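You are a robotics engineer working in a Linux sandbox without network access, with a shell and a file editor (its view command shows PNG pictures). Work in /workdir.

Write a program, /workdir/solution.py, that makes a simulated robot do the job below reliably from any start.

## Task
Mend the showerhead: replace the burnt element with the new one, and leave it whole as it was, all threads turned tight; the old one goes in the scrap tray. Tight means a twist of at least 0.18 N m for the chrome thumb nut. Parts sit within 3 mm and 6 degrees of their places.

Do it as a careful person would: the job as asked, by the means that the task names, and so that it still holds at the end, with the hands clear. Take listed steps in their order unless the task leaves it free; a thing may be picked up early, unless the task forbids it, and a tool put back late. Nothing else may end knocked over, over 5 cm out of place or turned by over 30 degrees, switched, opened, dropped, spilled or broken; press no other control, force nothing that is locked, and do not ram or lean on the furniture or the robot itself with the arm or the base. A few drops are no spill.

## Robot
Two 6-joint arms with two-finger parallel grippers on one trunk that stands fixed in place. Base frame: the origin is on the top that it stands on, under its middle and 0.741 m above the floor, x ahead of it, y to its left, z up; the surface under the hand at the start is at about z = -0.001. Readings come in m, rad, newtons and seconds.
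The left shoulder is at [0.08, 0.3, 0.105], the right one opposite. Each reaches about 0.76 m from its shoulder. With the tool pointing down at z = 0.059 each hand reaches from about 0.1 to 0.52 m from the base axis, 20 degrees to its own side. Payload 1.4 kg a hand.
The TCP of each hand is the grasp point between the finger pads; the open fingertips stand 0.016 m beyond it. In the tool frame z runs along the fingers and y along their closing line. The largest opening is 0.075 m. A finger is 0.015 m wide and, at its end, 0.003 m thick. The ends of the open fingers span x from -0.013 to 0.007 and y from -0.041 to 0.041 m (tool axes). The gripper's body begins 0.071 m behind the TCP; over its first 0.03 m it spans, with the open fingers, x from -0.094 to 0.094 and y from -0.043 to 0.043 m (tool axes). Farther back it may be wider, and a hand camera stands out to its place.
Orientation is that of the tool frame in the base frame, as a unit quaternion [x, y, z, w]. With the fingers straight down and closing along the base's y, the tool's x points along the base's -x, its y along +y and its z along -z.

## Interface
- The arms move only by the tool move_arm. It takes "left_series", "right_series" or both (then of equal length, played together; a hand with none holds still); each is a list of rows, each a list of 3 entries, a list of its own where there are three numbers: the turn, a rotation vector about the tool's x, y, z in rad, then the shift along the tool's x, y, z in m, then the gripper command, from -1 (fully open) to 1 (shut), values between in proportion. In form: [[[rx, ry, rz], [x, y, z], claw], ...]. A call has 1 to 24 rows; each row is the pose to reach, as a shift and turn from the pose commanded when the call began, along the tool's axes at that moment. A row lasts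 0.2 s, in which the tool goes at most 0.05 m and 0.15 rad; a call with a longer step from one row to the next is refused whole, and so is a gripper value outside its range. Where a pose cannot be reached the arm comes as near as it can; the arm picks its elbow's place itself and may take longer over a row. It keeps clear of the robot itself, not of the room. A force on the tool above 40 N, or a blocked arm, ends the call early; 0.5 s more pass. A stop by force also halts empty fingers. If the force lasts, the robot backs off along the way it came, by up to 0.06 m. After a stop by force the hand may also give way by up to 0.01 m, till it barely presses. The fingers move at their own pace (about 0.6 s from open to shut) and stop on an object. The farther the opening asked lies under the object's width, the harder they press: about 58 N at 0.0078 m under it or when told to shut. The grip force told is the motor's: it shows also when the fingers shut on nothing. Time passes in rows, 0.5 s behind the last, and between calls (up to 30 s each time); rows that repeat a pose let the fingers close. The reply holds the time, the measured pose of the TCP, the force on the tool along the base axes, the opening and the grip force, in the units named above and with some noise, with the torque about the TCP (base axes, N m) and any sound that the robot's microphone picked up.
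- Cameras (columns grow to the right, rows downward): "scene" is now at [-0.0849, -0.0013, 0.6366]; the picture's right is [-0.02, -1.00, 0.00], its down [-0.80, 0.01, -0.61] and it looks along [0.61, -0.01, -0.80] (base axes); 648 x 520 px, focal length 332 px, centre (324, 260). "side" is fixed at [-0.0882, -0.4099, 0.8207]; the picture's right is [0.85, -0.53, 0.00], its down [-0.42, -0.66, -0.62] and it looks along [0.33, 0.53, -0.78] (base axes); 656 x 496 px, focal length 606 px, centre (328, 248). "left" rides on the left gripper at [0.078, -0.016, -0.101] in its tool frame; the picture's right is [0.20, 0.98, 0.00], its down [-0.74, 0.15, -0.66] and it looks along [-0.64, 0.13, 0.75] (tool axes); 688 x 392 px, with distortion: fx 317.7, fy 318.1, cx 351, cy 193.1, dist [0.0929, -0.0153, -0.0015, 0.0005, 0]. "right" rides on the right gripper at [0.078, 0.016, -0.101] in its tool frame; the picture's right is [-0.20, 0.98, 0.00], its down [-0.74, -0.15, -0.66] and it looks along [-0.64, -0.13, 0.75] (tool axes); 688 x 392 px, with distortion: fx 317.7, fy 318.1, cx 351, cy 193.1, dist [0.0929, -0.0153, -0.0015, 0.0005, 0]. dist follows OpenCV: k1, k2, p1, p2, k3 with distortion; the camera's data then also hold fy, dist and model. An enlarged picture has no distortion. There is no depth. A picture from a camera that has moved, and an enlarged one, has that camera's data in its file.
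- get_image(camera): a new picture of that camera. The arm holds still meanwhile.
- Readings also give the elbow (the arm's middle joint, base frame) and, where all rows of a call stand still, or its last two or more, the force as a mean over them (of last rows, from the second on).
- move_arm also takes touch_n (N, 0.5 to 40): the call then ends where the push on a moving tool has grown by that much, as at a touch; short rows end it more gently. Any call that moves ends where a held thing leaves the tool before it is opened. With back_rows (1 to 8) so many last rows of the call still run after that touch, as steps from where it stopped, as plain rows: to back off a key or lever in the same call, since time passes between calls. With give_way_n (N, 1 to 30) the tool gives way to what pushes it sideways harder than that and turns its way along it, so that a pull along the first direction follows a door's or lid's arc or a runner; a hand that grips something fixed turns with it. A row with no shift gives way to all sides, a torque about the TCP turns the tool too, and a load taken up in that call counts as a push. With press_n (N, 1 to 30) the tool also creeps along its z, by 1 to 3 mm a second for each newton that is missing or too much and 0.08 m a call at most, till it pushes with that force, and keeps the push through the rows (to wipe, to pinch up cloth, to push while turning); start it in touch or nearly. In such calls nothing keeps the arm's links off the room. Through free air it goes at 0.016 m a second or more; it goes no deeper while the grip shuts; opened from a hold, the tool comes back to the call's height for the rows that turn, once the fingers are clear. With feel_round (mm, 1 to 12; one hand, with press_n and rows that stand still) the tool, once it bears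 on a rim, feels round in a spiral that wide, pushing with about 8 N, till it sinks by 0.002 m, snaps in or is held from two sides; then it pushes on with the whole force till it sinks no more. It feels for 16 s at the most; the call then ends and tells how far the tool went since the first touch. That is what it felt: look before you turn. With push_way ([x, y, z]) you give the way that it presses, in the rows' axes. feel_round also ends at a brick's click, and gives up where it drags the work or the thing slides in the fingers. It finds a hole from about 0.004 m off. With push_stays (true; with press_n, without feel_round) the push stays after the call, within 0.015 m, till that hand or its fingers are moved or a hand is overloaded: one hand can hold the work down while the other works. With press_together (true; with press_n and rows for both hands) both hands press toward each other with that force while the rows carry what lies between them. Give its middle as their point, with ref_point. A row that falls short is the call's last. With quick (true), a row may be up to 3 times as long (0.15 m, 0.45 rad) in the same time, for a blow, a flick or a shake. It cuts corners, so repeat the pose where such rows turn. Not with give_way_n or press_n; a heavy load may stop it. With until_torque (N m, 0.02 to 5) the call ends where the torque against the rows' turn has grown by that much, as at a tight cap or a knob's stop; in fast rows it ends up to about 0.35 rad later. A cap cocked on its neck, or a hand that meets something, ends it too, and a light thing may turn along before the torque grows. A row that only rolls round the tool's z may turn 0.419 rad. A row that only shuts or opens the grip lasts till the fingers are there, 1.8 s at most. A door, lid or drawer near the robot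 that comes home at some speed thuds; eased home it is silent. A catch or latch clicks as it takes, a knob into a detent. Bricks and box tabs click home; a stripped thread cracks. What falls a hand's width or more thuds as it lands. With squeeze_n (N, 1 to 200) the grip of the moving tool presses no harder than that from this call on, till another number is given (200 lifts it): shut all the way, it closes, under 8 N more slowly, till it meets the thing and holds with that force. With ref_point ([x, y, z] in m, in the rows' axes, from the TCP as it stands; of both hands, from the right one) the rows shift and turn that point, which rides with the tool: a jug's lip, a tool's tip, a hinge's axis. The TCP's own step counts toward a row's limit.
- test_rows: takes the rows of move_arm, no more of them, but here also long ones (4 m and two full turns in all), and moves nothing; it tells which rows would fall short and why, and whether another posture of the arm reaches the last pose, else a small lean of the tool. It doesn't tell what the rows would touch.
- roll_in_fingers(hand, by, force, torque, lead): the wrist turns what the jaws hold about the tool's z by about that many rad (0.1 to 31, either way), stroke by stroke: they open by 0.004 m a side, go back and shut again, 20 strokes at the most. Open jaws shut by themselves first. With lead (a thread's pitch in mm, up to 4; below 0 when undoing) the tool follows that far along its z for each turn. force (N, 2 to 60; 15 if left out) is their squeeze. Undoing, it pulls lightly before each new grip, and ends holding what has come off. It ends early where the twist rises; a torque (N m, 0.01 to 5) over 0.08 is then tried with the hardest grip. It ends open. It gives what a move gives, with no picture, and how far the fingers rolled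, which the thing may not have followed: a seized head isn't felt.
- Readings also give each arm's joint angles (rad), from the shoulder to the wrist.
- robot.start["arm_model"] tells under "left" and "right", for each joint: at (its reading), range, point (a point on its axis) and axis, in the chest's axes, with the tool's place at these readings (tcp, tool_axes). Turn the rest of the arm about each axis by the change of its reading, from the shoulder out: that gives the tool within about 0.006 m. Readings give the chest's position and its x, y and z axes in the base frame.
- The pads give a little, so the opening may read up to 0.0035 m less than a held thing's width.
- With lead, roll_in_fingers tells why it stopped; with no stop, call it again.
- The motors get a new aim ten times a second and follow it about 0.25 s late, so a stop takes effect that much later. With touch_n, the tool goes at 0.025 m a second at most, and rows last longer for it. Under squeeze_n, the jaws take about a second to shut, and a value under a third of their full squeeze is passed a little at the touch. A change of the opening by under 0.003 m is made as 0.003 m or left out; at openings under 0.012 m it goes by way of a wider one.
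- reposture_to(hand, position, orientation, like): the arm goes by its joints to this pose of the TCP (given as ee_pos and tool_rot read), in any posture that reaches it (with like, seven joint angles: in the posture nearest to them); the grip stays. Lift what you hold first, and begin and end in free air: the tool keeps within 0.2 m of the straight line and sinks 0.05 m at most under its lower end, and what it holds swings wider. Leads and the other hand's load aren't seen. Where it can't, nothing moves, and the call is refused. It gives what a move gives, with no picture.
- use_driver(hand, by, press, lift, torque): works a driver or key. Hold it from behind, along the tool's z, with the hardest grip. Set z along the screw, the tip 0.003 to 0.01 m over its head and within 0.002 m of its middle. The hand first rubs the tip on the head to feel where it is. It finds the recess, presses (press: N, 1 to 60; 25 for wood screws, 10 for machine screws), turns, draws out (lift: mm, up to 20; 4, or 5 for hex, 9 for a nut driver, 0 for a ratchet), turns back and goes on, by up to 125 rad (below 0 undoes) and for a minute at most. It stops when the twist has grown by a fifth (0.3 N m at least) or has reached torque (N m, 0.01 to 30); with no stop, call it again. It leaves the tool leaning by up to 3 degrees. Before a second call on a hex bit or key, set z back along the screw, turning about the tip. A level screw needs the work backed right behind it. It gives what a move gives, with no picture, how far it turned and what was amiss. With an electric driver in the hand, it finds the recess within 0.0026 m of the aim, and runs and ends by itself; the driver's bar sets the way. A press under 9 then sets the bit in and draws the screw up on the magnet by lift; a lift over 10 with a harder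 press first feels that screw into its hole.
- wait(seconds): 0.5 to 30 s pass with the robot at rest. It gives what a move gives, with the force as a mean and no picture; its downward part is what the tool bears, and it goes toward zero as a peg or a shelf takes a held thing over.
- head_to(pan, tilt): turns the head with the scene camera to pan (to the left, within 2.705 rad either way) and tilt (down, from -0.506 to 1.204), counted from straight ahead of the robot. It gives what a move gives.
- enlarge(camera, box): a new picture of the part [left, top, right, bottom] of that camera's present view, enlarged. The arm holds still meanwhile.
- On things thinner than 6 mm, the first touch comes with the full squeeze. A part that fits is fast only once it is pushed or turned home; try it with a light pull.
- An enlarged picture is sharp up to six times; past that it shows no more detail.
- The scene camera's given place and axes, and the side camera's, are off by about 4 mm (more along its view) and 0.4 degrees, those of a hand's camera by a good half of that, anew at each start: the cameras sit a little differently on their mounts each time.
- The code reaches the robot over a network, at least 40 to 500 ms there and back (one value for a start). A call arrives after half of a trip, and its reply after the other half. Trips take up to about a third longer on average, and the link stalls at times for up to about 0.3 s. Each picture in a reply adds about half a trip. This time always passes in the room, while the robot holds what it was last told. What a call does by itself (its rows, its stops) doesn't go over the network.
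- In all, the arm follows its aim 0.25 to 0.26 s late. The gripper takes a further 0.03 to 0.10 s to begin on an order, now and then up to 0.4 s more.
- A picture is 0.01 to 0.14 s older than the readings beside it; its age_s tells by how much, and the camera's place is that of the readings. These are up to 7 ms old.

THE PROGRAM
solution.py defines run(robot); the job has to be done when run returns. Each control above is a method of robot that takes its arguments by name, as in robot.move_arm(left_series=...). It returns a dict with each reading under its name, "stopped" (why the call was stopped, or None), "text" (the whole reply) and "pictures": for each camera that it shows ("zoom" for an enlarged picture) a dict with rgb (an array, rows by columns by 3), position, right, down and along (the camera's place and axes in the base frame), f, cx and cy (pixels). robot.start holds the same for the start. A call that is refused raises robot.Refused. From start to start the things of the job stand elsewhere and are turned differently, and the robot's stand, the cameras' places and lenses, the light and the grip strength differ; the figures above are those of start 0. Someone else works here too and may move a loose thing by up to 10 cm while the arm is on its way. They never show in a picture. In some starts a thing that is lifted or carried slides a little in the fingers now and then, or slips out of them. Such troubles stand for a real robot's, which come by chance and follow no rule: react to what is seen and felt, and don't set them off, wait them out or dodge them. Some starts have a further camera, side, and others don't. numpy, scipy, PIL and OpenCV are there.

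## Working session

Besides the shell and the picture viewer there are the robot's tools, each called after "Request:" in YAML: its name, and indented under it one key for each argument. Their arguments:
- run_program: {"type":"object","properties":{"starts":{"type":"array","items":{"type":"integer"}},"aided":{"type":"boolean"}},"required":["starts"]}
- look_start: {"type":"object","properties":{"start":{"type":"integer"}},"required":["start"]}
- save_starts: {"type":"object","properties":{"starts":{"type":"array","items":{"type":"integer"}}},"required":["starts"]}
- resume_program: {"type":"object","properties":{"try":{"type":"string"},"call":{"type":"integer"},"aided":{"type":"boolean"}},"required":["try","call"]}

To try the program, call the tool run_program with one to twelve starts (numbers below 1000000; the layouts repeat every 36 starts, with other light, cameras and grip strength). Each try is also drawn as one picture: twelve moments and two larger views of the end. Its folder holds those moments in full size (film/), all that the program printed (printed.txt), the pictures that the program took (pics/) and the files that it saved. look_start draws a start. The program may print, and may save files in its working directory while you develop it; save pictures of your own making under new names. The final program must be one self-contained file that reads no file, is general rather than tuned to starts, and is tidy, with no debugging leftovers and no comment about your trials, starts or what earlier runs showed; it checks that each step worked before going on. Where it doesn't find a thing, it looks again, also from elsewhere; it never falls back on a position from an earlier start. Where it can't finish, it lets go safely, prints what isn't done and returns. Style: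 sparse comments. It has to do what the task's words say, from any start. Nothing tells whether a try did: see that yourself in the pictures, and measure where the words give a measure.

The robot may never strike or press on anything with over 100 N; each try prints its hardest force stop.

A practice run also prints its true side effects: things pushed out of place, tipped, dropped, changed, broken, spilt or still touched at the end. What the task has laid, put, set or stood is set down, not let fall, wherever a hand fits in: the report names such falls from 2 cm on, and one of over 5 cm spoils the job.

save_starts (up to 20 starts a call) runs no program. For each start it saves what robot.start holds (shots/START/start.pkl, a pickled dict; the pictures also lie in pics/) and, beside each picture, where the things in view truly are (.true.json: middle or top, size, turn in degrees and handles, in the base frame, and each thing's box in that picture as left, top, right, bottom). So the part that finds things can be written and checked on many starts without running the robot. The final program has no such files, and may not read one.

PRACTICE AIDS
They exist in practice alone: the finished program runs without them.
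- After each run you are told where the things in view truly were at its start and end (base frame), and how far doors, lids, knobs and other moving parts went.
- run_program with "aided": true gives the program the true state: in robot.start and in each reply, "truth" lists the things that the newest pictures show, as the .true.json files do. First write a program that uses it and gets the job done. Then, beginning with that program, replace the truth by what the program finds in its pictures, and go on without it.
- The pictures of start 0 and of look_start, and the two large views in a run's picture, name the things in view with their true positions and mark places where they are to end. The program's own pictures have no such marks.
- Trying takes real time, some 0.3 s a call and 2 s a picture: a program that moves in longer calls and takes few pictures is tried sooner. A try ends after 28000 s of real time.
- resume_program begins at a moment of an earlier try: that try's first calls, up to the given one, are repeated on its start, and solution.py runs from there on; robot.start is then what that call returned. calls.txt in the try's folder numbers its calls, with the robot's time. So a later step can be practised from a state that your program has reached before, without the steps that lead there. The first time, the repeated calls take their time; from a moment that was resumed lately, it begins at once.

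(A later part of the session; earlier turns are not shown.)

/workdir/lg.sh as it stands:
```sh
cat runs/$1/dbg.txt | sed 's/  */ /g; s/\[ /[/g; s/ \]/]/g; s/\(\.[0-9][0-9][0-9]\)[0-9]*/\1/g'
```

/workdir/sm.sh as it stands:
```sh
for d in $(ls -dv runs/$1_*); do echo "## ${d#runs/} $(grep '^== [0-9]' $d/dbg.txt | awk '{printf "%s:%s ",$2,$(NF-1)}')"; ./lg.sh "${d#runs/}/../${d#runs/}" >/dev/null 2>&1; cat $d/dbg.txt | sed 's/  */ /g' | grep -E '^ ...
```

```bash
cd /workdir && cat dev/arm.py dev/hooks.py dev/shapes.py
```

```text
class Trouble(Exception):
    pass


class Stopped(Trouble):
    pass


def turn_between(a, b):
    """Rotation vector from orientation a to orientation b, in base axes."""
    return Rot.from_matrix(b @ a.T).as_rotvec()


def between(start, end, pace, spin, least=0.0):
    """Evenly spaced poses after start, up to end."""
    swing = turn_between(start[1], end[1])
    n = int(max(np.linalg.norm(end[0] - start[0]) / pace, np.linalg.norm(swing) / spin, least)) + 1
    return [(start[0] + t * (end[0] - start[0]), turn(t * swing) @ start[1]) for t in np.arange(1, n + 1) / n]


def hand_axes(heading, tilt):
    """Tool orientation with a level closing line and the fingers tilted from straight down toward heading."""
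    return turn([0, 0, heading]) @ turn([0, -tilt, 0]) @ np.diag([-1.0, 1.0, -1.0])


class Link:
    """The robot and its newest readings."""

    def __init__(self, robot):
        self.robot = robot
        self.state = dict(robot.start)
        self.heard = ''

    def call(self, name, **arguments):
        reply = getattr(self.robot, name)(**arguments)
        self.state.update(reply)
        self.heard += str(reply.get('heard', ''))
        return reply

    def move(self, series, **options):
        """Play the poses given for each arm."""
        for arm, poses in series.items():
            options.update(arm.rows(poses))
        reply = self.call('move_arm', **options)
        short = 'out of reach' in reply['text']
        for arm, poses in series.items():
            arm.sent = poses[-1]
            if reply['stopped'] or short:
                arm.give_in(strained=not reply['stopped'])
        if reply['stopped']:
            raise Stopped(reply['stopped'])
        if short:
            note('SHORT', [(k, v) for k, v in reply.items() if 'out of reach' in k])
            raise Trouble('a move fell short')

    def enlarge(self, camera, pinhole, point, radius):
        """Enlarged picture of a ball given in the camera's axes."""
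        size = np.array(pinhole['rgb'].shape[1::-1], float)
        depth = max(point[2], 0.03)
        half = size * np.clip(pinhole['f'] * radius / depth / size[1], 0.07, 0.5)
        middle = np.clip(pinhole['f'] * point[:2] / depth + [pinhole['cx'], pinhole['cy']], half, size - half)
        box = np.r_[middle - half, middle + half].round(1).clip(0, np.r_[size, size])
        return self.call('enlarge', camera=camera, box=box.tolist())['pictures']['zoom']


class Camera:
    """A camera that stands still. Its shift brings it into agreement with the arms."""

    def __init__(self, link, name):
        self.link, self.name, self.shift = link, name, np.zeros(3)
        self.pinhole = link.call('get_image', camera=name)['pictures'][name]

    def look(self, point, radius):
        eye, axes = camera_pose(self.pinhole)
        picture = self.link.enlarge(self.name, self.pinhole, axes @ (point - eye - self.shift), radius)
        return View(picture, shift=self.shift)


class Arm:
    """One arm. Its poses are those of the fingertip pads, with the readings corrected by the calibration."""

    JOINTS = [0, 1, 3, 4, 5, 6]
    FRICTION = np.array([8, 8.4, 8.4, 24, 20, 15]) * 1e-3
    STIFFNESS = np.array([80, 80, 80, 10, 10, 10])
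    SCATTER = np.array([1, 1.2, 1.2, 1.5, 1.5, 10]) * 1e-3
    OPEN, PAD = 75 * MM, 7 * MM * UP

    def __init__(self, link, side):
        self.link, self.side = link, side
        model = link.state['arm_model'][side]
        chest = np.array(link.state['chest position'])
        self.zero, self.limits, self.axes, points = (np.array(model[k])[self.JOINTS]
                                                     for k in ('at', 'range', 'axis', 'point'))
        self.axes, self.points = unit(self.axes), points + chest
        self.tool = np.array(model['tcp']) + chest, Rot.from_matrix(np.transpose(model['tool_axes'])).as_matrix()
        self.base = self.points[0] * [1, 1, 0]
        self.pinhole = link.state['pictures'][side]
        eye, axes = camera_pose(self.pinhole)
        self.eye, self.sight = (eye - self.read('ee_pos')) @ self.tool[1], axes @ self.tool[1]
        self.mount = np.zeros(3)
        self.error = np.zeros(8)
        self.learnt = np.zeros((2, 6))
        self.burden = 0.0
        self.goal = self.zero.copy()
        self.sent = self.tool
        self.width = self.OPEN
        self.part = None

    def read(self, name):
        return np.array(self.link.state[f'{self.side}_{name}'])

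    def chain(self, q):
        spin, shift, axes, points = np.eye(3), np.zeros(3), [], []
        for axis, point, step in zip(self.axes, self.points, turn(self.axes * (q - self.zero)[:, None])):
            axes.append(spin @ axis)
            points.append(spin @ point + shift)
            spin, shift = spin @ step, shift + spin @ (point - step @ point)
        return spin @ self.tool[0] + shift, spin @ self.tool[1], np.array(axes), np.array(points)

    def jacobian(self, q, tip=np.zeros(3)):
        p, _, axes, points = self.chain(q)
        return np.vstack([np.cross(axes, p + tip - points).T, axes.T])

    def load(self, q):
        """Joint torques from the arm's own weight."""
        p, _, axes, points = self.chain(q)
        masses = [(1.2, points[2], 2), (1.0, points[3], 3), (0.9, (2 * points[5] + p) / 3, 6)]
        return -9.8 * sum(m * np.cross(axes, at - points)[:, 2] * (np.arange(6) < n) for m, at, n in masses)

    def drag(self, q):
        """How far each joint's command must lead it to stop at q, moving backward and forward."""
        load = self.load(q)
        bias = self.burden * self.jacobian(q)[2] / self.STIFFNESS - 0.0007 * load
        return bias + np.outer([-1, 1], self.FRICTION + 0.0025 * abs(load)) + self.learnt

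    def learn(self, way, miss, gain):
        """Correct the leads by what the joints that moved have missed."""
        self.learnt += gain * miss * abs(way) * np.where(np.outer([-1, 1], way) > 0, 1, 0.3)
        self.learnt = self.learnt.clip(-0.018, 0.018)

    def true_pose(self, q):
        p, R = self.chain(q + self.error[:6] + self.load(q) * np.repeat(self.error[6:], 3))[:2]
        return p + R @ self.PAD, R

    def solve(self, p, R, seed, margin):
        """Joint readings that give this pose, or None."""
        q = np.array(seed)
        for _ in range(40):
            p1, R1 = self.true_pose(q)
            miss = np.r_[p - p1, turn_between(R1, R)]
            if np.abs(miss).max() < 2e-5:
                return q if np.all((q > self.limits[:, 0] + margin) & (q < self.limits[:, 1] - margin)) else None
            jac = self.jacobian(q)
            step = np.linalg.solve(jac.T @ jac + 1e-5 * np.eye(6), jac.T @ miss)
            q += step * min(1, 0.4 / np.abs(step).max())
        return None

    def joints(self):
        """Joint readings, sharpened by the finer reading of the TCP."""
        q = self.read('joint angles')[self.JOINTS]
        return q + np.linalg.pinv(self.jacobian(q)[:3]) @ (self.read('ee_pos') - self.chain(q)[0])

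    def pose(self):
        return self.true_pose(self.joints())

    def aim(self):
        return self.true_pose(self.goal)

    def heading(self, point):
        return np.arctan2(*(point - self.base)[1::-1])

    def correction(self, q):
        """Turn and shift from the camera's pose as read to its true one."""
        (p0, R0), (p1, R1) = self.chain(q)[:2], self.true_pose(q)
        return R1 @ R0.T, p1 + R1 @ (self.mount - self.PAD) - R1 @ R0.T @ p0

    def picture(self, point, radius):
        p, R = self.pose()
        seen_at = self.sight @ ((point - p) @ R + self.PAD - self.eye - self.mount)
        return self.link.enlarge(self.side, self.pinhole, seen_at, radius)

    def look(self, point, radius):
        return View(self.picture(point, radius), *self.correction(self.joints()))

    def find_mount(self):
        """Find how the camera sits on the hand from the open fingers in its view."""
        p, R = self.chain(self.joints())[:2]
        view = View(self.picture(self.pose()[0], 40 * MM), R.T, -p @ R)
        shift, _, score = view.search(Fingertips(), np.zeros(3), UP, 8 * MM, 1e-5, np.arange(-9, 10, 3) * MM)
        if score > 0.4:
            self.mount = -shift
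        return score > 0.4

    def rows(self, poses):
        p0, R0 = self.sent
        claw = float(1 - 2 * self.width / self.OPEN)
        rows = [[(turn_between(R0, R) @ R0).tolist(), ((p - p0) @ R0).tolist(), claw] for p, R in poses]
        return {f'{self.side}_series': rows}

    def give_in(self, strained=False):
        """Take up the pose at which a move broke off; motors that still strain tell where they aim."""
        self.goal = self.joints()
        torques = np.r_[self.read('force'), self.read('torque')] @ self.jacobian(self.goal)
        self.sent = self.chain(self.goal - strained * torques / self.STIFFNESS)[:2]

    def play(self, path, **options):
        poses = [self.sent]
        for q in path:
            poses += between(poses[-1], self.chain(q)[:2], 48 * MM, 0.148)
        for i in range(1, len(poses), 24):
            self.link.move({self: poses[i:i + 24]}, **options)

    def unhindered(self, path):
        """Whether the robot's own body leaves room for this joint path."""
        poses = [self.chain(q)[:2] for q in path[::-(len(path) // 24 + 1)][::-1]]
        return 'fall short' not in self.link.call('test_rows', **self.rows(poses))['text']

    def reposture(self, p, R):
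        """Go by the joints, which also makes the commanded pose known."""
        q = self.reach(p, R, self.zero)
        p, R = self.chain(q)[:2]
        reply = self.link.call('reposture_to', hand=self.side, position=p.tolist(),
                               orientation=Rot.from_matrix(R).as_quat().tolist(), like=np.insert(q, 2, 0).tolist())
        self.goal, self.sent = q, (p, R)
        if reply['stopped']:
            self.give_in()
            raise Trouble(reply['stopped'])

    def reach(self, p, R, seed):
        """Joints for this pose, with the fingers tilted outward as far as the wrist needs."""
        for extra in np.arange(0, 0.8, 0.04):
            q = self.solve(p, turn(-extra * level(self.heading(p) + np.pi / 2)) @ R, seed, 0.01)
            if q is not None:
                return q
        raise Trouble(f'the {self.side} arm cannot reach {np.round(p, 3)}')

    def route(self, poses, pace=30 * MM):
        """Joint path through the poses, bending round the arm's base."""
        path, start = [self.goal], self.aim()
        for p, R in poses:
            swing = self.heading(p) - self.heading(start[0])
            back = turn(-swing * UP)
            least = max(np.linalg.norm(p - start[0]) / pace, np.linalg.norm(turn_between(start[1], R)) / 0.13)
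            steps = between((start[0] - self.base, start[1]), (back @ (p - self.base), back @ R), pace, 0.13, least)
            for i, (p1, R1) in enumerate(steps, 1):
                forth = turn(swing * i / len(steps) * UP)
                path.append(self.reach(self.base + forth @ p1, forth @ R1, path[-1]))
            start = p, R
        return path

    def suits(self, p, R):
        """Whether the pose is well in reach, with the hand's camera clear of the arm's base and the trunk."""
        eye = p + R @ (self.eye - self.PAD)
        return (apart(eye, self.base) > 0.108 and apart(eye, 0 * UP) > 0.115
                and self.solve(p, R, self.zero, 0.06) is not None)

    def can_visit(self, *poses, burdens=()):
        """Whether the hand can come down through these poses and bear these loads at the last one."""
        if not all(self.suits(*pose) for pose in poses):
            return False
        p, R = poses[0]
        try:
            path = self.route([(np.r_[p[:2], max(p[2], 0.15)], R), *poses], 60 * MM)
        except Trouble:
            return False
        loaded = [path[-1] + burden * self.jacobian(path[-1])[2] / self.STIFFNESS for burden in burdens]
        return self.unhindered(path) and all(self.unhindered(path + [q]) for q in loaded)

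    def follow(self, path, free=True, **options):
        """Run a joint path, leading each joint by its friction, and come to rest in the middle of the dead band."""
        if np.abs(np.subtract(path, path[0])).max() > 0.1 and not self.unhindered(path):
            raise Trouble(f'the {self.side} arm has no room to move')
        rows, lead = [], np.zeros(6)
        for before, q in zip(path, path[1:]):
            way = np.clip((q - before) * (len(path) - 1) / 0.004, -1, 1)
            lead += np.clip(way - lead, -0.5, 0.5)
            back, forth = self.drag(q)
            rows.append(q + (back * (1 - lead) + forth * (1 + lead)) / 2)
        rows += [q + (back * (1 - way) + forth * (1 + way)) / 2] * 4 + [q + (back + forth) / 2]
        self.goal, start = q, self.joints()
        self.play(rows, **options)
        if free:
            end = self.joints()
            self.learn(np.trunc(way) * (abs(end - start) > 0.004), q - end, 0.5)

    def move(self, p, R=None, pace=30 * MM, free=True, **options):
        """Returns how far above its aim the hand came to rest."""
        self.follow(self.route([(p, self.aim()[1] if R is None else R)], pace), free, **options)
        return self.pose()[0][2] - p[2]

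    def trim(self, tolerance=1 * MM, tip=np.zeros(3), tries=10):
        """Nudge the fewest joints past their friction till the point at tip from the hand is where it is aimed."""
        weight, learnt = np.array([1, 1, 0.4, 0.04, 0.04, 0.02]), self.learnt.copy()
        for _ in range(tries):
            q = self.joints()
            jac = self.jacobian(q, tip) * weight[:, None]
            miss = jac @ (self.goal - q)
            if np.linalg.norm(miss) < tolerance:
                return True
            plans = []
            for used in itertools.islice(itertools.product((0, 1), repeat=6), 1, None):
                step = np.linalg.lstsq(jac * used, miss, rcond=None)[0] * used
                scatter = ((jac * used * self.SCATTER) ** 2).sum()
                plans.append((((jac @ step - miss) ** 2).sum() + scatter, step))
            step = min(plans, key=lambda plan: plan[0])[1]
            back, forth = self.drag(q)
            middle = (back + forth) / 2
            self.play([q + step + np.select([step > 0, step < 0], [forth, back], middle)] * 5 + [q + step + middle])
            moved = self.joints() - q
            self.learn(np.sign(step), step - moved + 0.0015 * np.sign(step) * (abs(moved) < abs(step) / 3), 0.7)
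        self.learnt = learnt
        return False

    def fingers(self, width, force=None):
        self.width = width
        self.link.move({self: [self.sent] * 2}, **({'squeeze_n': force} if force else {}))

    def grips(self, width):
        return self.width == 0 and abs(self.read('grip_width') - width) < 4.5 * MM

import pickle, time, traceback
np.set_printoptions(precision=3, suppress=True, linewidth=200)
def note(*a):
    with open('dbg.txt','a') as f: print(*a, file=f)
TRUTH={}; NCALL=[0]; VIEWS=[]
_call=Link.call
def call(self,name,**k):
    NCALL[0]+=1; r=_call(self,name,**k)
    for t in r.get('truth',[]):
        o=TRUTH.get(t['name'])
        if o and o['centre'][2]<.12 and 'centre' in t and 'centre' in o and np.linalg.norm(np.subtract(t['centre'],o['centre']))>.02 and min(np.linalg.norm(np.subtract(t['centre'],self.state[s+'_ee_pos'])) for s in('left','right'))>.06: note('MOVED',NCALL[0],t['name'],o['centre'],t['centre'],t.get('tilt'))
        if 'centre' in t: TRUTH[t['name']]=t
    if r['stopped']: note('STOP',NCALL[0],r['stopped'],r.get('left_ee_pos'),r.get('right_ee_pos'))
    if r.get('heard'): note('HEARD',NCALL[0],r['heard'])
    return r
Link.call=call
def st(a): return f"#{NCALL[0]} miss={((a.pose()[0]-a.aim()[0])*1000).round(1)} F={a.read('force')} Tz={a.read('torque')[2]} w={a.read('grip_width')*1000:.1f}"
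def tr(*keys): return ' | '.join(f"{n.split()[0 if 'element' in n else -1]}:{(np.array(t['centre'])*1000).round().astype(int)} y{t['yaw']:.0f} t{t.get('tilt')}" for k in keys for n,t in TRUTH.items() if k in n)
def keep(tag,v):
    VIEWS.append((f'{tag} {NCALL[0]}',dict(rgb=v.rgb,position=v.eye,right=v.axes[0],down=v.axes[1],along=v.axes[2],f=v.f,cx=v.centre[0]+.5,cy=v.centre[1]+.5),dict(TRUTH))); return v
PARTS={p.name:p for p in (OLD,NEW,CHAMBER,PLATE,NUT)}
def run(robot):
    class P(pickle.Pickler):
        def persistent_id(s,o):
            if o is robot: return 'robot'
            if o is robot.Refused: return 'refused'
            if isinstance(o,Part): return o.name
            if isinstance(o,type) and o in (Job,Arm,Link,Camera,Trouble): return o.__name__
    class U(pickle.Unpickler):
        def persistent_load(s,k): return {'robot':robot,'refused':robot.Refused,**PARTS}.get(k) or globals()[k]
    first=0
    if RESUME:
        job,first,NCALL[0],t=U(open(RESUME,'rb')).load(); TRUTH.update(t); job.link.state.update(robot.start)
    else: job=Job(robot)
    try:
        for i,(name,*step) in list(enumerate(job.steps()))[first:]:
            P(open(f'c{i}.pkl','wb')).dump((job,i,NCALL[0],TRUTH)); note('==',i,name,NCALL[0],job.link.state['time'])
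            job.persist(*step)
        note('== DONE',NCALL[0],tr(''))
    except Exception: note('== FAIL',traceback.format_exc())
    pickle.dump(VIEWS,open('views.pkl','wb'))


class Part:
    """Heights in mm: grip and hole above its own foot, seat above the body's foot. Weight and squeeze in N."""

    def __init__(self, name, outline, seat, grip, hole, width, weight, squeeze):
        self.name, self.shape, self.weight, self.squeeze = name, Shape(outline), weight, squeeze
        self.seated = [(r, h + seat, crease) for r, h, crease in outline]
        self.seat, self.grip, self.hole, self.width = seat * MM, grip * MM, hole * MM, width * MM
        self.opening = min(self.width + 20 * MM, 75 * MM)


HARDEST = 200
BODY = [(0, 0, 0), (37, 0, 0), (46, 5.6, 0), (53.1, 20, 0), (56, 40, 0), (56, 52, 0), (53.6, 52, 1), (52, 52, 1),
        (49.6, 52, 0), (49.6, 40, 0), (22.15, 40, 0), (22.15, 46.2, 1), (19.3, 46.2, 0), (19.3, 40, 0),
        (14.7, 40, 1), (13.2, 40, 1), (8.7, 40, 1), (7.2, 40, 1), (2.65, 40, 0), (2.65, 110, 0), (1.5, 111, 0),
        (0, 111, 0)]
ELEMENT = [(0, 0, 0), (18, 0, 0), (18.5, 0.5, 0), (18.5, 5.35, 0), (17.85, 6, 1), (12, 6, -1), (12, 26.4, -1),
           (13.5, 26.4, 0), (13.5, 35.35, 0), (12.85, 36, 1), (4.1, 36, 1), (0, 36, 0)]
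CUP = [(0, 0, 0), (26.75, 0, 0), (26.75, 38.4, 0), (24.95, 42, 1), (3.45, 42, 1), (0, 42, 0)]
DOME = [(0, 0, 0), (49, 0, -1), (49, 6, 0), (56, 6, 0), (56, 10, 0), (54.1, 26, 0), (49.1, 37, 0), (44, 40, 0),
        (17, 40, 1), (16.1, 52.3, 0), (14.9, 54, 1), (3.45, 54, 1), (0, 54, 0)]
KNOB = [(0, 0, 0), (12.7, 0, 0), (12.85, 13, 0), (9.95, 17, 1), (0, 17.5, -1)]
OLD = Part('burnt element', ELEMENT, seat=40, grip=34.5, hole=0, width=25.5, weight=0.3, squeeze=30)
NEW = Part('new element', ELEMENT, seat=40, grip=34.5, hole=0, width=25.5, weight=0.3, squeeze=30)
CHAMBER = Part('heating chamber', CUP, seat=40, grip=36, hole=39, width=53, weight=0.3, squeeze=25)
PLATE = Part('spray plate', DOME, seat=46, grip=53, hole=37, width=30.5, weight=0.9, squeeze=30)
NUT = Part('thumb nut', KNOB, seat=100, grip=13, hole=0, width=24.6, weight=0.3, squeeze=HARDEST)
PIPE = Shape([(0, 0, -1), (13.5, 0, -1), (13.5, 0.1, 0), (13.5, 29, 0), (10.5, 29, 1), (10.5, 42, 0), (0, 42, 0)])
PIPE_HEIGHT, PIPE_WIDTH, STUD_TIP = 25 * MM, 26 * MM, 111 * MM
LEAD = 1 * MM / (2 * np.pi)
PARTS_TRAY, SCRAP_TRAY, TRAY_FLOOR = (0.26, 0.2), (0.18, 0.13), 4 * MM


def head_shape(stack):
    if PLATE in stack:
        stud = [(2.65, 100, 0)] + BODY[-3:]
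        return Shape(BODY[:5] + [(56, 52, 1)] + PLATE.seated[4:-1] + stud, *[NUT.seated] * (NUT in stack))
    return Shape(BODY, *[part.seated for part in stack[-1:]])
```

```bash
cd /workdir && cat dev/vis.py dev/scene.py; cat ed.py
```

```text
import itertools
import numpy as np, cv2
from scipy.optimize import least_squares
from scipy.spatial.transform import Rotation as Rot
UP = np.array([0.0, 0.0, 1.0])
MM = 1e-3


def unit(v):
    return v / np.linalg.norm(v, axis=-1, keepdims=True)


def turn(v):
    return Rot.from_rotvec(v).as_matrix()


def level(angle):
    return np.array([np.cos(angle), np.sin(angle), 0.0])


def apart(a, b):
    return np.linalg.norm((a - b)[..., :2], axis=-1)


def wrap(angle):
    return (angle + np.pi) % (2 * np.pi) - np.pi


class Shape:
    """Solid of revolution. An outline lists (radius, height, crease shows) in mm, anticlockwise."""

    CELL = 0.2 * MM

    def __init__(self, *outlines):
        self.outlines = [np.array(o, float) * [MM, MM, 1] for o in outlines]
        corners = np.vstack(self.outlines)
        self.radius, self.height = corners[:, :2].max(0)
        solid = np.zeros((int(self.height / self.CELL) + 8, int(self.radius / self.CELL) + 4), np.uint8)
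        for o in self.outlines:
            cv2.fillPoly(solid, [np.round(o[:, :2] / self.CELL + [0, 3]).astype(np.int32)], 1)
        self.solid = cv2.erode(solid, np.ones((5, 5), np.uint8))

    def edges(self, eye, foot, axis, spacing):
        """Points and tangents of the contours and creases seen from eye."""
        ez = (eye - foot) @ axis
        ex = eye - foot - ez * axis
        rho = np.linalg.norm(ex)
        points, tangents = [], []
        for o in self.outlines:
            side = np.roll(o[:, :2], -1, 0) - o[:, :2]
            gain = side[:, 1] * rho
            bias = -side[:, 1] * o[:, 0] - side[:, 0] * (ez - o[:, 1])
            for i, (r, h, crease) in enumerate(o):
                if crease < 0:
                    continue
                if r > 0:
                    phi = np.linspace(-np.pi, np.pi, int(2 * np.pi * r / spacing) + 8, endpoint=False)
                    before, after = (gain[k] * np.cos(phi) + bias[k] > 0 for k in (i - 1, i))
                    convex = side[i - 1, 0] * side[i, 1] > side[i - 1, 1] * side[i, 0]
                    phi = phi[(before != after) & convex | before & after & (crease > 0)]
                    points.append(np.c_[r * np.cos(phi), r * np.sin(phi), np.full(len(phi), h)])
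                    tangents.append(np.c_[-np.sin(phi), np.cos(phi), 0 * phi])
                if abs(bias[i]) < abs(gain[i]) and r + side[i, 0] / 2 > 0:
                    n = int(np.hypot(*side[i]) / spacing) + 1
                    rh = o[i, :2] + np.outer((np.arange(n) + 0.5) / n, side[i])
                    c = -bias[i] / gain[i]
                    for s in (np.sqrt(1 - c * c), -np.sqrt(1 - c * c)):
                        spread = np.array([[c, s, 0], [0, 0, 1]])
                        points.append(rh @ spread)
                        tangents.append(np.tile(unit(side[i]) @ spread, (n, 1)))
        points, tangents = np.vstack(points), np.vstack(tangents)
        ray = unit([rho, 0, ez] - points)
        share = np.cumsum(np.linalg.norm(np.cross(tangents, ray), axis=1))
        keep = np.diff(np.floor(share), prepend=0) > 0
        points, tangents, ray = points[keep], tangents[keep], ray[keep]
        way = np.linspace(0.06, 1, 50) ** 2 * np.hypot(2 * self.radius, self.height)
        probe = points[:, None] + ray[:, None] * way[:, None]
        col = np.hypot(probe[..., 0], probe[..., 1]) / self.CELL + 0.5
        row = probe[..., 2] / self.CELL + 3.5
        rows, cols = self.solid.shape
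        seen = ~self.solid[row.clip(0, rows - 1).astype(int), col.clip(0, cols - 1).astype(int)].any(1)
        frame = np.array([ex / rho, np.cross(axis, ex / rho), axis])
        return foot + points[seen] @ frame, tangents[seen] @ frame


class Fingertips:
    """Outline of the open fingers as the hand's camera sees it, in the tool frame."""

    height = 0.0
    CORNERS = np.array([(-17.8, 37.5, 0), (-4.55, 37.5, 14.86), (6.3, 37.5, 14.86), (6.3, 40.2, 14.86),
                        (6.3, 42.15, 4)]) * MM

    def edges(self, eye, foot, axis, spacing):
        points, tangents = [], []
        for corners in (self.CORNERS, self.CORNERS * [1, -1, 1]):
            for a, b, n in zip(corners, corners[1:], (14, 8, 4, 14)):
                points.append(a + np.outer((np.arange(n) + 0.5) / n, b - a))
                tangents.append(np.tile(unit(b - a), (n, 1)))
        return foot + np.vstack(points), np.vstack(tangents)


def camera_pose(picture):
    axes = Rot.from_matrix([picture['right'], picture['down'], picture['along']]).as_matrix()
    return np.array(picture['position'], float), axes


class View:
    """An undistorted picture, with its camera's pose corrected by a turn and a shift."""

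    def __init__(self, picture, spin=np.eye(3), shift=np.zeros(3)):
        self.rgb = np.ascontiguousarray(picture['rgb'])
        eye, axes = camera_pose(picture)
        self.eye, self.axes = spin @ eye + shift, axes @ spin.T
        self.f = picture['f']
        self.centre = np.array([picture['cx'], picture['cy']]) - 0.5
        self.size = np.array(self.rgb.shape[1::-1])
        tone = np.log(cv2.GaussianBlur(self.rgb.astype(np.float32), (0, 0), 0.8) + 40)
        self.tone = tone @ np.float32([[0.33, 1, -0.6], [0.34, 0, 1.2], [0.33, -1, -0.6]])

    def pixels(self, points):
        y = (np.asarray(points) - self.eye) @ self.axes.T
        return self.f * y[..., :2] / np.maximum(y[..., 2:], 1e-3) + self.centre

    def rays(self, pixels):
        xy = (np.asarray(pixels, float) - self.centre) / self.f
        return unit(np.concatenate([xy, np.ones_like(xy[..., :1])], -1) @ self.axes)

    def on_level(self, pixels, z):
        ray = self.rays(pixels)
        return self.eye + ray * (z - self.eye[2]) / ray[..., 2:]

    def inside(self, pixels, margin=0):
        return ((pixels >= margin) & (pixels <= self.size - 1 - margin)).all(-1)

    def outline(self, shape, foot, axis, spacing=4.0):
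        reach = np.linalg.norm(foot + axis * shape.height / 2 - self.eye)
        points, tangents = shape.edges(self.eye, foot, axis, spacing * reach / self.f)
        at = self.pixels(points)
        along = unit(self.pixels(points + 1e-5 * tangents) - at)
        return points, at, along[:, ::-1] * [1, -1]

    def nearest_edges(self, at, normal, reach):
        """Offset along each normal to the likeliest image edge, and that edge's weight."""
        n = int(2 * reach) + 3
        steps = np.arange(-n - 1, n + 2)
        grid = at[:, None] + normal[:, None] * steps[:, None]
        along = (normal[:, ::-1] * [1, -1])[:, None]
        lines = [cv2.remap(self.tone, (grid + k * along).astype(np.float32), None, cv2.INTER_LINEAR,
                           borderMode=cv2.BORDER_REPLICATE) for k in (-2, 0, 2)]
        line = sum(lines) / 3
        across = np.linalg.norm(line[:, 2:] - line[:, :-2], axis=2) / 2
        skew = np.linalg.norm(lines[2] - lines[0], axis=2)[:, 2:-2] / 4
        a, b, c = across[:, :-2], across[:, 1:-1], across[:, 2:]
        offset = steps[2:-2] + 0.5 * (c - a) / np.maximum(2 * b - a - c, 1e-6)
        weight = (b >= a) * (b > c) * b ** 2 / (b ** 2 + 0.02 ** 2 + (3 * skew) ** 2)
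        best = (weight * b ** 0.3 * np.exp(-0.5 * (offset / reach) ** 2)).argmax(1)
        pick = np.arange(len(at)), best
        return offset[pick].clip(-n, n), weight[pick]

    def fit(self, shape, foot, axis, play=5 * MM, lean=0.05, reach=6.0):
        """Refine a pose on the image's edges; play and lean say how far off it may be."""
        mid = shape.height / 2
        start, axis0 = foot + mid * axis, axis
        centre = start.copy()
        prior = np.diag(np.r_[np.ones(3) / play, np.ones(3) / lean] ** 2)
        for width in np.r_[np.geomspace(reach, 1.5, 6), 1.5, 1.5]:
            points, at, normal = self.outline(shape, centre - mid * axis, axis)
            ok = self.inside(at, 4)
            if ok.sum() < 12:
                return foot, axis0, 0.0
            points, at, normal = points[ok], at[ok], normal[ok]
            offset, weight = self.nearest_edges(at, normal, width)
            slope = np.stack([((self.pixels(points + 1e-6 * e) - at) * normal).sum(1) for e in np.eye(3)], 1) * 1e6
            jac = np.c_[slope, np.cross(points - centre, slope)]
            pull = prior @ np.r_[start - centre, np.cross(axis, axis0)]
            step = np.zeros(6)
            for scale in np.geomspace(width, max(0.7, width / 3), 4):
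                w = 0.5 * weight / (1 + ((offset - jac @ step) / scale) ** 2) ** 2
                step = np.linalg.solve(jac.T * w @ jac + prior, jac.T * w @ offset + pull)
            centre, axis = centre + step[:3], turn(step[3:]) @ axis
        return centre - mid * axis, axis, float(np.mean(weight * np.exp(-0.5 * (offset - jac @ step) ** 2)))

    def search(self, shape, foot, axis, play, lean=0.05, depths=(0.0,)):
        """Slide the outline over the image, within play of foot, and fit the best matches."""
        shrink, ways = 3, 12
        lift = axis * shape.height / 2
        reach = np.linalg.norm(foot + lift - self.eye)
        n = int(play / reach * self.f / shrink) + 1
        tone = cv2.resize(self.tone, None, fx=1 / shrink, fy=1 / shrink, interpolation=cv2.INTER_AREA)
        gx, gy = cv2.Sobel(tone, -1, 1, 0) / 8, cv2.Sobel(tone, -1, 0, 1) / 8
        maps = []
        for angle in np.arange(ways) * np.pi / ways:
            across = ((gx * np.cos(angle) + gy * np.sin(angle)) ** 2).sum(2)
            skew = ((gy * np.cos(angle) - gx * np.sin(angle)) ** 2).sum(2)
            match = (across / (across + 9 * skew + 0.04 ** 2)).astype(np.float32)
            maps.append(np.pad(cv2.GaussianBlur(match, (0, 0), 1), 2 * n + 2, constant_values=0.1))
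        guesses = []
        for depth in depths:
            centre = self.eye + (foot + lift - self.eye) * (1 + depth / reach)
            _, at, normal = self.outline(shape, centre - lift, axis, 6)
            ok = self.inside(at, -n * shrink)
            cells = np.round((at[ok] + 0.5) / shrink - 0.5).astype(int) + n + 2
            way = np.round(np.arctan2(normal[ok, 1], normal[ok, 0]) / np.pi * ways).astype(int) % ways
            votes = np.zeros((2 * n + 1, 2 * n + 1), np.float32)
            for (x, y), k in zip(cells, way):
                votes += maps[k][y:y + 2 * n + 1, x:x + 2 * n + 1] / len(way)
            for y, x in np.argwhere((votes == cv2.dilate(votes, np.ones((5, 5)))) & (votes > 0.8 * votes.max())):
                ray = self.rays(self.pixels(centre) + shrink * np.array([x - n, y - n]))
                guesses.append((votes[y, x], self.eye + ray * (reach + depth) - lift))
        starts = [guess for _, guess in sorted(guesses, key=lambda g: -g[0])[:4]] + [foot]
        return max((self.fit(shape, start, axis, min(play, 10 * MM), lean) for start in starts), key=lambda r: r[2])

    def standing(self, shape, foot, play, give):
        """Find a shape upright within play of foot, at that height within give. Returns its foot and the score."""
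        found, _, _ = self.search(shape, foot, UP, play, 0.01, np.arange(-2, 3) * play / 4)
        middle = shape.height / 2 * UP
        found = self.on_level(self.pixels(found + middle), foot[2] + middle[2]) - middle
        found, _, score = self.search(shape, found, UP, give, 0.015, (-give, 0, give))
        return found, score


class Plan:
    """The table from above, made from one view."""

    CELL = 3 * MM

    def __init__(self, view, z):
        x, y = np.mgrid[0.03:0.62:self.CELL, -0.58:0.68:self.CELL]
        self.points = np.dstack([x, y, np.full_like(x, z)])
        pixels = view.pixels(self.points + 6 * MM * UP)
        self.seen = view.inside(pixels)
        rgb = cv2.remap(view.rgb, pixels.astype(np.float32), None, cv2.INTER_LINEAR)
        hue = -np.diff(np.log(cv2.GaussianBlur(rgb.astype(np.float32), (0, 0), 0.8) + 20))
        self.table = np.median(hue[self.seen], 0)
        self.hue = (hue - self.table) * self.seen[..., None]

    @staticmethod
    def beyond(offsets, size, yaw):
        """Distance outside a rectangle, negative inside."""
        return (abs(offsets[..., :2] @ turn(yaw * UP)[:2, :2]) - np.divide(size, 2)).max(-1)

    def tray(self, size, redder):
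        """Middle, yaw and size of the rectangle that is redder (1) or greener (-1) than the table, or None."""
        tint = (redder * self.hue[..., 0]).clip(-0.05, 0.5)
        n = int((np.hypot(*size) / 2 + 0.03) / self.CELL)
        offsets = np.dstack(np.mgrid[-n:n + 1, -n:n + 1]) * self.CELL
        found = []
        for yaw in np.radians(np.arange(-90, 90, 2)):
            out = self.beyond(offsets, size, yaw)
            inner, outer = abs(out + 0.01) < 0.01, abs(out - 0.01) < 0.01
            contrast = cv2.filter2D(tint, -1, inner / inner.sum() - outer / outer.sum())
            found.append((contrast.max(), self.points.reshape(-1, 3)[contrast.argmax()], yaw))
        contrast, middle, yaw = max(found, key=lambda f: f[0])
        fill = np.median(tint[self.beyond(self.points - middle, size, yaw) < 0])
        return (middle, yaw, size) if contrast > max(0.07, 0.55 * fill) else None

    def room(self, trays):
        """For each cell, how far the bare, flat surface reaches round it, and that surface's point."""
        bare = np.linalg.norm(self.hue, axis=2) < 0.06 + 0.2 * np.linalg.norm(self.table)
        points = self.points.copy()
        for middle, yaw, size in trays:
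            out = self.beyond(points - middle, size, yaw)
            floor = out < -10 * MM
            colour = np.median(self.hue[floor], 0)
            same = np.linalg.norm(self.hue - colour, axis=2) < 0.06 + 0.2 * np.linalg.norm(colour + self.table)
            bare = bare & (out > 3 * MM) | floor & same
            points[floor] += TRAY_FLOOR * UP
        bare = cv2.medianBlur(np.pad(bare & self.seen, 3).astype(np.uint8), 5)
        return cv2.distanceTransform(bare, cv2.DIST_L2, 5)[3:-3, 3:-3] * self.CELL, points


def pipe_yaw(view, foot):
    """Direction of the pale pipe on the body, and how well its outline fits."""
    angles = np.radians(np.arange(-180, 180, 3))
    blue = np.log(cv2.GaussianBlur(view.rgb[..., 2].astype(np.float32), (0, 0), 2) + 20)

    def strip(angle, side):
        line = foot + PIPE_HEIGHT * UP + np.outer(np.arange(70, 96, 3) * MM, level(angle)) + side * level(angle + np.pi / 2)
        return cv2.remap(blue, view.pixels(line[None]).astype(np.float32), None, cv2.INTER_LINEAR,
                         borderMode=cv2.BORDER_REPLICATE)

    pale = np.array([np.mean(strip(a, 0) - np.maximum(strip(a, 0.02), strip(a, -0.02))) for a in angles])
    peaks = np.flatnonzero((pale >= np.roll(pale, 1)) & (pale >= np.roll(pale, -1)))
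    found = []
    for i in peaks[np.argsort(-pale[peaks])[:3]]:
        start, axis, score = view.fit(PIPE, foot + PIPE_HEIGHT * UP + 0.07 * level(angles[i]), level(angles[i]), 3 * MM, 0.04, 10)
        middle = view.on_level(view.pixels(start + 0.02 * axis), foot[2] + PIPE_HEIGHT) - foot
        found.append((np.arctan2(middle[1], middle[0]), score + 0.5 * min(pale[i], 0.4)))
    return max(found, key=lambda f: f[1])
class F:
    def __init__(s,p): s.p='/workdir/dev/'+p; s.t=open(s.p).read()
    def rep(s,a,b):
        assert s.t.count(a)==1,(s.t.count(a),a)
        s.t=s.t.replace(a,b); s.save()
    def span(s,a,b,new):
        assert s.t.count(a)==1,(s.t.count(a),a)
        i=s.t.index(a); j=s.t.index(b,i+len(a)) if b else len(s.t); s.t=s.t[:i]+new+s.t[j:]; s.save()
    def save(s): open(s.p,'w').write(s.t)
```

```bash
cd /workdir && ./sm.sh 029; ./lg.sh 029_start2 | grep -E "inspect|^==|head|turned" | cut -c1-170 | tail -40
```

```text
## 029_start0 0:0 1:67 2:69 3:76 4:264 5:298 6:361 7:445 8:541 9:585 10:624 11:859 
stance [-84. -84. 0. 6. 20. -80. 29. 48. 17.]
MOVED 469 new element [0.284, 0.291, 0.021] [0.242, 0.325, 0.021] 0
TROUBLE 472 put_on Trouble('the fingers missed the new element'
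STOP 837 stopped in row 16 (left hand): the torque grew by the amount asked [0.3665, 0.0348, 0.1215] [0.3709, -0.0509, 0.0345]
== DONE 873
## 029_start1 0:0 1:59 2:61 
TROUBLE 349 present_pipe Trouble('the showerhead is out of reach'
TROUBLE 639 present_pipe Trouble('the showerhead is out of reach'
TROUBLE 929 present_pipe Trouble('the showerhead is out of reach'
TROUBLE 1219 present_pipe Trouble('the showerhead is out of reach'
TROUBLE 1509 present_pipe Trouble('the showerhead is out of reach'
== FAIL Traceback (most recent call last):
## 029_start2 0:0 1:67 2:69 3:861 4:1050 5:1084 6:1123 7:1202 8:1275 9:1321 10:1357 11:1585 
stance [-176. -117. 0. -27. 20. -113. -4. 49. 17.]
TROUBLE 452 present_pipe Trouble('the thumb nut cannot be made out on the head'
stance [-176. -117. 0. -27. 20. -113. -4. 49. 17.]
MOVED 852 shower head body [0.286, -0.009, 0.053] [0.307, -0.03, 0.053] 0
STOP 1563 stopped in row 17 (left hand): the torque grew by the amount asked [0.3283, 0.0007, 0.1181] [0.2883, -0.0808, 0.0318]
TROUBLE 1601 leave Trouble('the thumb nut cannot be made out on the head'
TROUBLE 1612 leave Trouble('the thumb nut cannot be made out on the head'
TROUBLE 1622 leave Trouble('the thumb nut cannot be made out on the head'
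MOVED 1643 shower head body [0.312, -0.031, 0.053] [0.295, -0.009, 0.053] 0
== DONE 1652
## 029_start3 0:0 1:61 2:63 
TROUBLE 343 present_pipe Trouble('the showerhead is out of reach'
TROUBLE 625 present_pipe Trouble('the showerhead is out of reach'
TROUBLE 907 present_pipe Trouble('the showerhead is out of reach'
TROUBLE 1189 present_pipe Trouble('the showerhead is out of reach'
TROUBLE 1471 present_pipe Trouble('the showerhead is out of reach'
== FAIL Traceback (most recent call last):
## 029_start4 0:0 1:68 2:70 3:146 4:354 5:387 
stance [-135. -126. 0. -36. 25. -116. -13. 40. 17.]
TROUBLE 392 take_off Trouble('there is no room to lay the heating chamber'
TROUBLE 396 take_off Trouble('there is no room to lay the heating chamber'
TROUBLE 399 take_off Trouble('there is no room to lay the heating chamber'
TROUBLE 402 take_off Trouble('there is no room to lay the heating chamber'
TROUBLE 405 take_off Trouble('there is no room to lay the heating chamber'
== FAIL Traceback (most recent call last):
## 029_start5 0:0 1:61 2:63 
TROUBLE 243 present_pipe Trouble('the showerhead is out of reach'
TROUBLE 425 present_pipe Trouble('the showerhead is out of reach'
TROUBLE 607 present_pipe Trouble('the showerhead is out of reach'
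TROUBLE 789 present_pipe Trouble('the showerhead is out of reach'
TROUBLE 971 present_pipe Trouble('the showerhead is out of reach'
== FAIL Traceback (most recent call last):
## 029_start7 0:0 1:69 2:71 3:78 4:273 5:304 6:343 7:424 8:488 9:529 10:568 11:760 
stance [-111. -111. 0. -21. 25. -107. 2. 41. 17.]
STOP 739 stopped in row 18 (left hand): the torque grew by the amount asked [0.3865, -0.0119, 0.1125] [0.3514, -0.0954, 0.0318]
== DONE 773
## 029_start9 0:0 1:69 2:71 3:78 4:272 5:303 6:341 7:418 8:490 9:525 10:563 11:762 
stance [-101. -101. 0. -11. 20. -97. 12. 59. 17.]
STOP 738 stopped in row 16 (left hand): the torque grew by the amount asked [0.2557, 0.0233, 0.1155] [0.2409, -0.0642, 0.0298]
== DONE 775
== 4 taking off the spray plate 1050 630.1
inspect [320.6 -4.9 -1.1] [-0. -0.2] 0.67 spray plate 0.0 0.66 plate:[319 -5 71] y-117 t0
== 5 taking off the heating chamber 1084 692.0
inspect [320.8 -5.1 -0.6] [0.1 -0.2] 0.77 heating chamber 0.2 0.63 chamber:[320 -5 59] y-117 t0
== 6 scrapping the burnt element 1123 760.0
inspect [320.4 -6.3 -0.9] [0.1 -0.2] 0.75 burnt element -0.0 0.5 burnt:[320 -5 56] y-117 t0
inspect [321.7 -6.5 -0.9] [-0.1 -0.3] 0.73 burnt element 0.6 0.59 burnt:[322 -6 57] y-119 t0
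== 7 fitting the new element 1202 871.2
head [322.512 -6.332 -0.747] 0.89 -117.0 0.79 body:[309 -30 53] y-118 t0
inspect [324.1 -6. -0.9] [-0. -0.2] 0.83
inspect [322.5 -7.1 -1.1] [0.1 -0.3] 0.75 new element 1.1 0.54 new:[323 -6 56] y-51 t0
== 8 fitting the heating chamber 1275 973.7
inspect [321.9 -7.8 -0.9] [0.2 -0.3] 0.75 new element 1.7 0.54 new:[323 -6 56] y-51 t0
inspect [322.3 -7.9 -1.3] [-0.2 -0.1] 0.68 heating chamber 0.3 0.62 chamber:[323 -6 59] y-116 t0
== 9 fitting the spray plate 1321 1045.0
inspect [322.4 -7.9 -1.4] [-0.2 -0.1] 0.68 heating chamber 0.3 0.62 chamber:[323 -6 59] y-116 t0
inspect [321.1 -8.1 -1.1] [0.7 -0.6] 0.53 spray plate 0.2 0.59 plate:[323 -7 71] y-118 t0
== 10 fitting the thumb nut 1357 1102.8
inspect [321.3 -8.2 -1.3] [0.6 -0.6] 0.53 spray plate 0.3 0.59 plate:[323 -7 71] y-118 t0
inspect [321.7 -7.5 -1.3] [1. -0.2] 0.45 thumb nut 6.2 0.5 nut:[324 -6 112] y-121 t0
inspect [322.2 -7.4 -1.5] [1. -0.2] 0.47 thumb nut 3.6 0.45 nut:[324 -6 110] y-161 t0
inspect [323.8 -7.6 -1.1] [0.1 0.] 0.53 thumb nut 2.4 0.51 nut:[325 -6 108] y159 t0
inspect [324. -7.2 -1.1] [0.1 0.] 0.58 thumb nut 0.4 0.46 nut:[324 -6 107] y-22 t0
inspect [324.3 -7.4 -1.2] [0.1 -0.2] 0.57 thumb nut 0.4 0.47 nut:[325 -6 107] y-32 t0
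== 11 leaving the showerhead as it stood 1585 1554.9
head [325.916 -7.359 -1.849] 0.73 -116.7 0.8 body:[312 -31 53] y-117 t0
inspect [325.6 -6.5 -1.2] [-0. -0.2] 0.55 thumb nut 0.3 0.35 nut:[325 -6 107] y-32 t0
TROUBLE 1601 leave Trouble('the thumb nut cannot be made out on the head') body:[312 -31 53] y-117 t0 | plate:[324 -6 71] y-112 t0 | new:[325 -6 56] y-51 t0 | nut:[325 -6
head [325.923 -7.348 -1.857] 0.73 -116.7 0.8 body:[312 -31 53] y-117 t0
inspect [325.5 -6.7 -1.2] [-0. -0.1] 0.56 thumb nut 0.6 0.35 nut:[325 -6 107] y-32 t0
TROUBLE 1612 leave Trouble('the thumb nut cannot be made out on the head') body:[312 -31 53] y-117 t0 | plate:[324 -6 71] y-112 t0 | new:[325 -6 56] y-51 t0 | nut:[325 -6
head [325.926 -7.356 -1.855] 0.73 -116.7 0.8 body:[312 -31 53] y-117 t0
inspect [325.3 -7. -1.1] [-0. -0.1] 0.57 thumb nut 0.3 0.34 nut:[325 -6 107] y-32 t0
TROUBLE 1622 leave Trouble('the thumb nut cannot be made out on the head') body:[312 -31 53] y-117 t0 | plate:[324 -6 71] y-112 t0 | new:[325 -6 56] y-51 t0 | nut:[325 -6
head [325.971 -7.357 -1.915] 0.73 -116.7 0.8 body:[312 -31 53] y-117 t0
inspect [325.5 -6.8 -1.1] [-0.1 -0.1] 0.56 thumb nut 0.4 0.37 nut:[325 -6 107] y-32 t0
MOVED 1643 shower head body [0.312, -0.031, 0.053] [0.295, -0.009, 0.053] 0
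turned #1643 miss=[-1.4 -2.5 -0.3] F=[0.3 -1.1 0.] Tz=0.04 w=24.8 nut:[323 -8 107] y-91 t0 | body:[295 -9 53] y-176 t0
head [323.103 -8.695 -0.601] 0.68 -176.2 0.79 body:[295 -9 53] y-176 t0
== DONE 1652 body:[295 -9 53] y-176 t0 | plate:[323 -7 71] y-171 t0 | new:[323 -8 56] y-110 t0 | nut:[323 -8 107] y-91 t0 | tray:[331 185 4] y-98 t0 | tray:[251 -176 4] y
```

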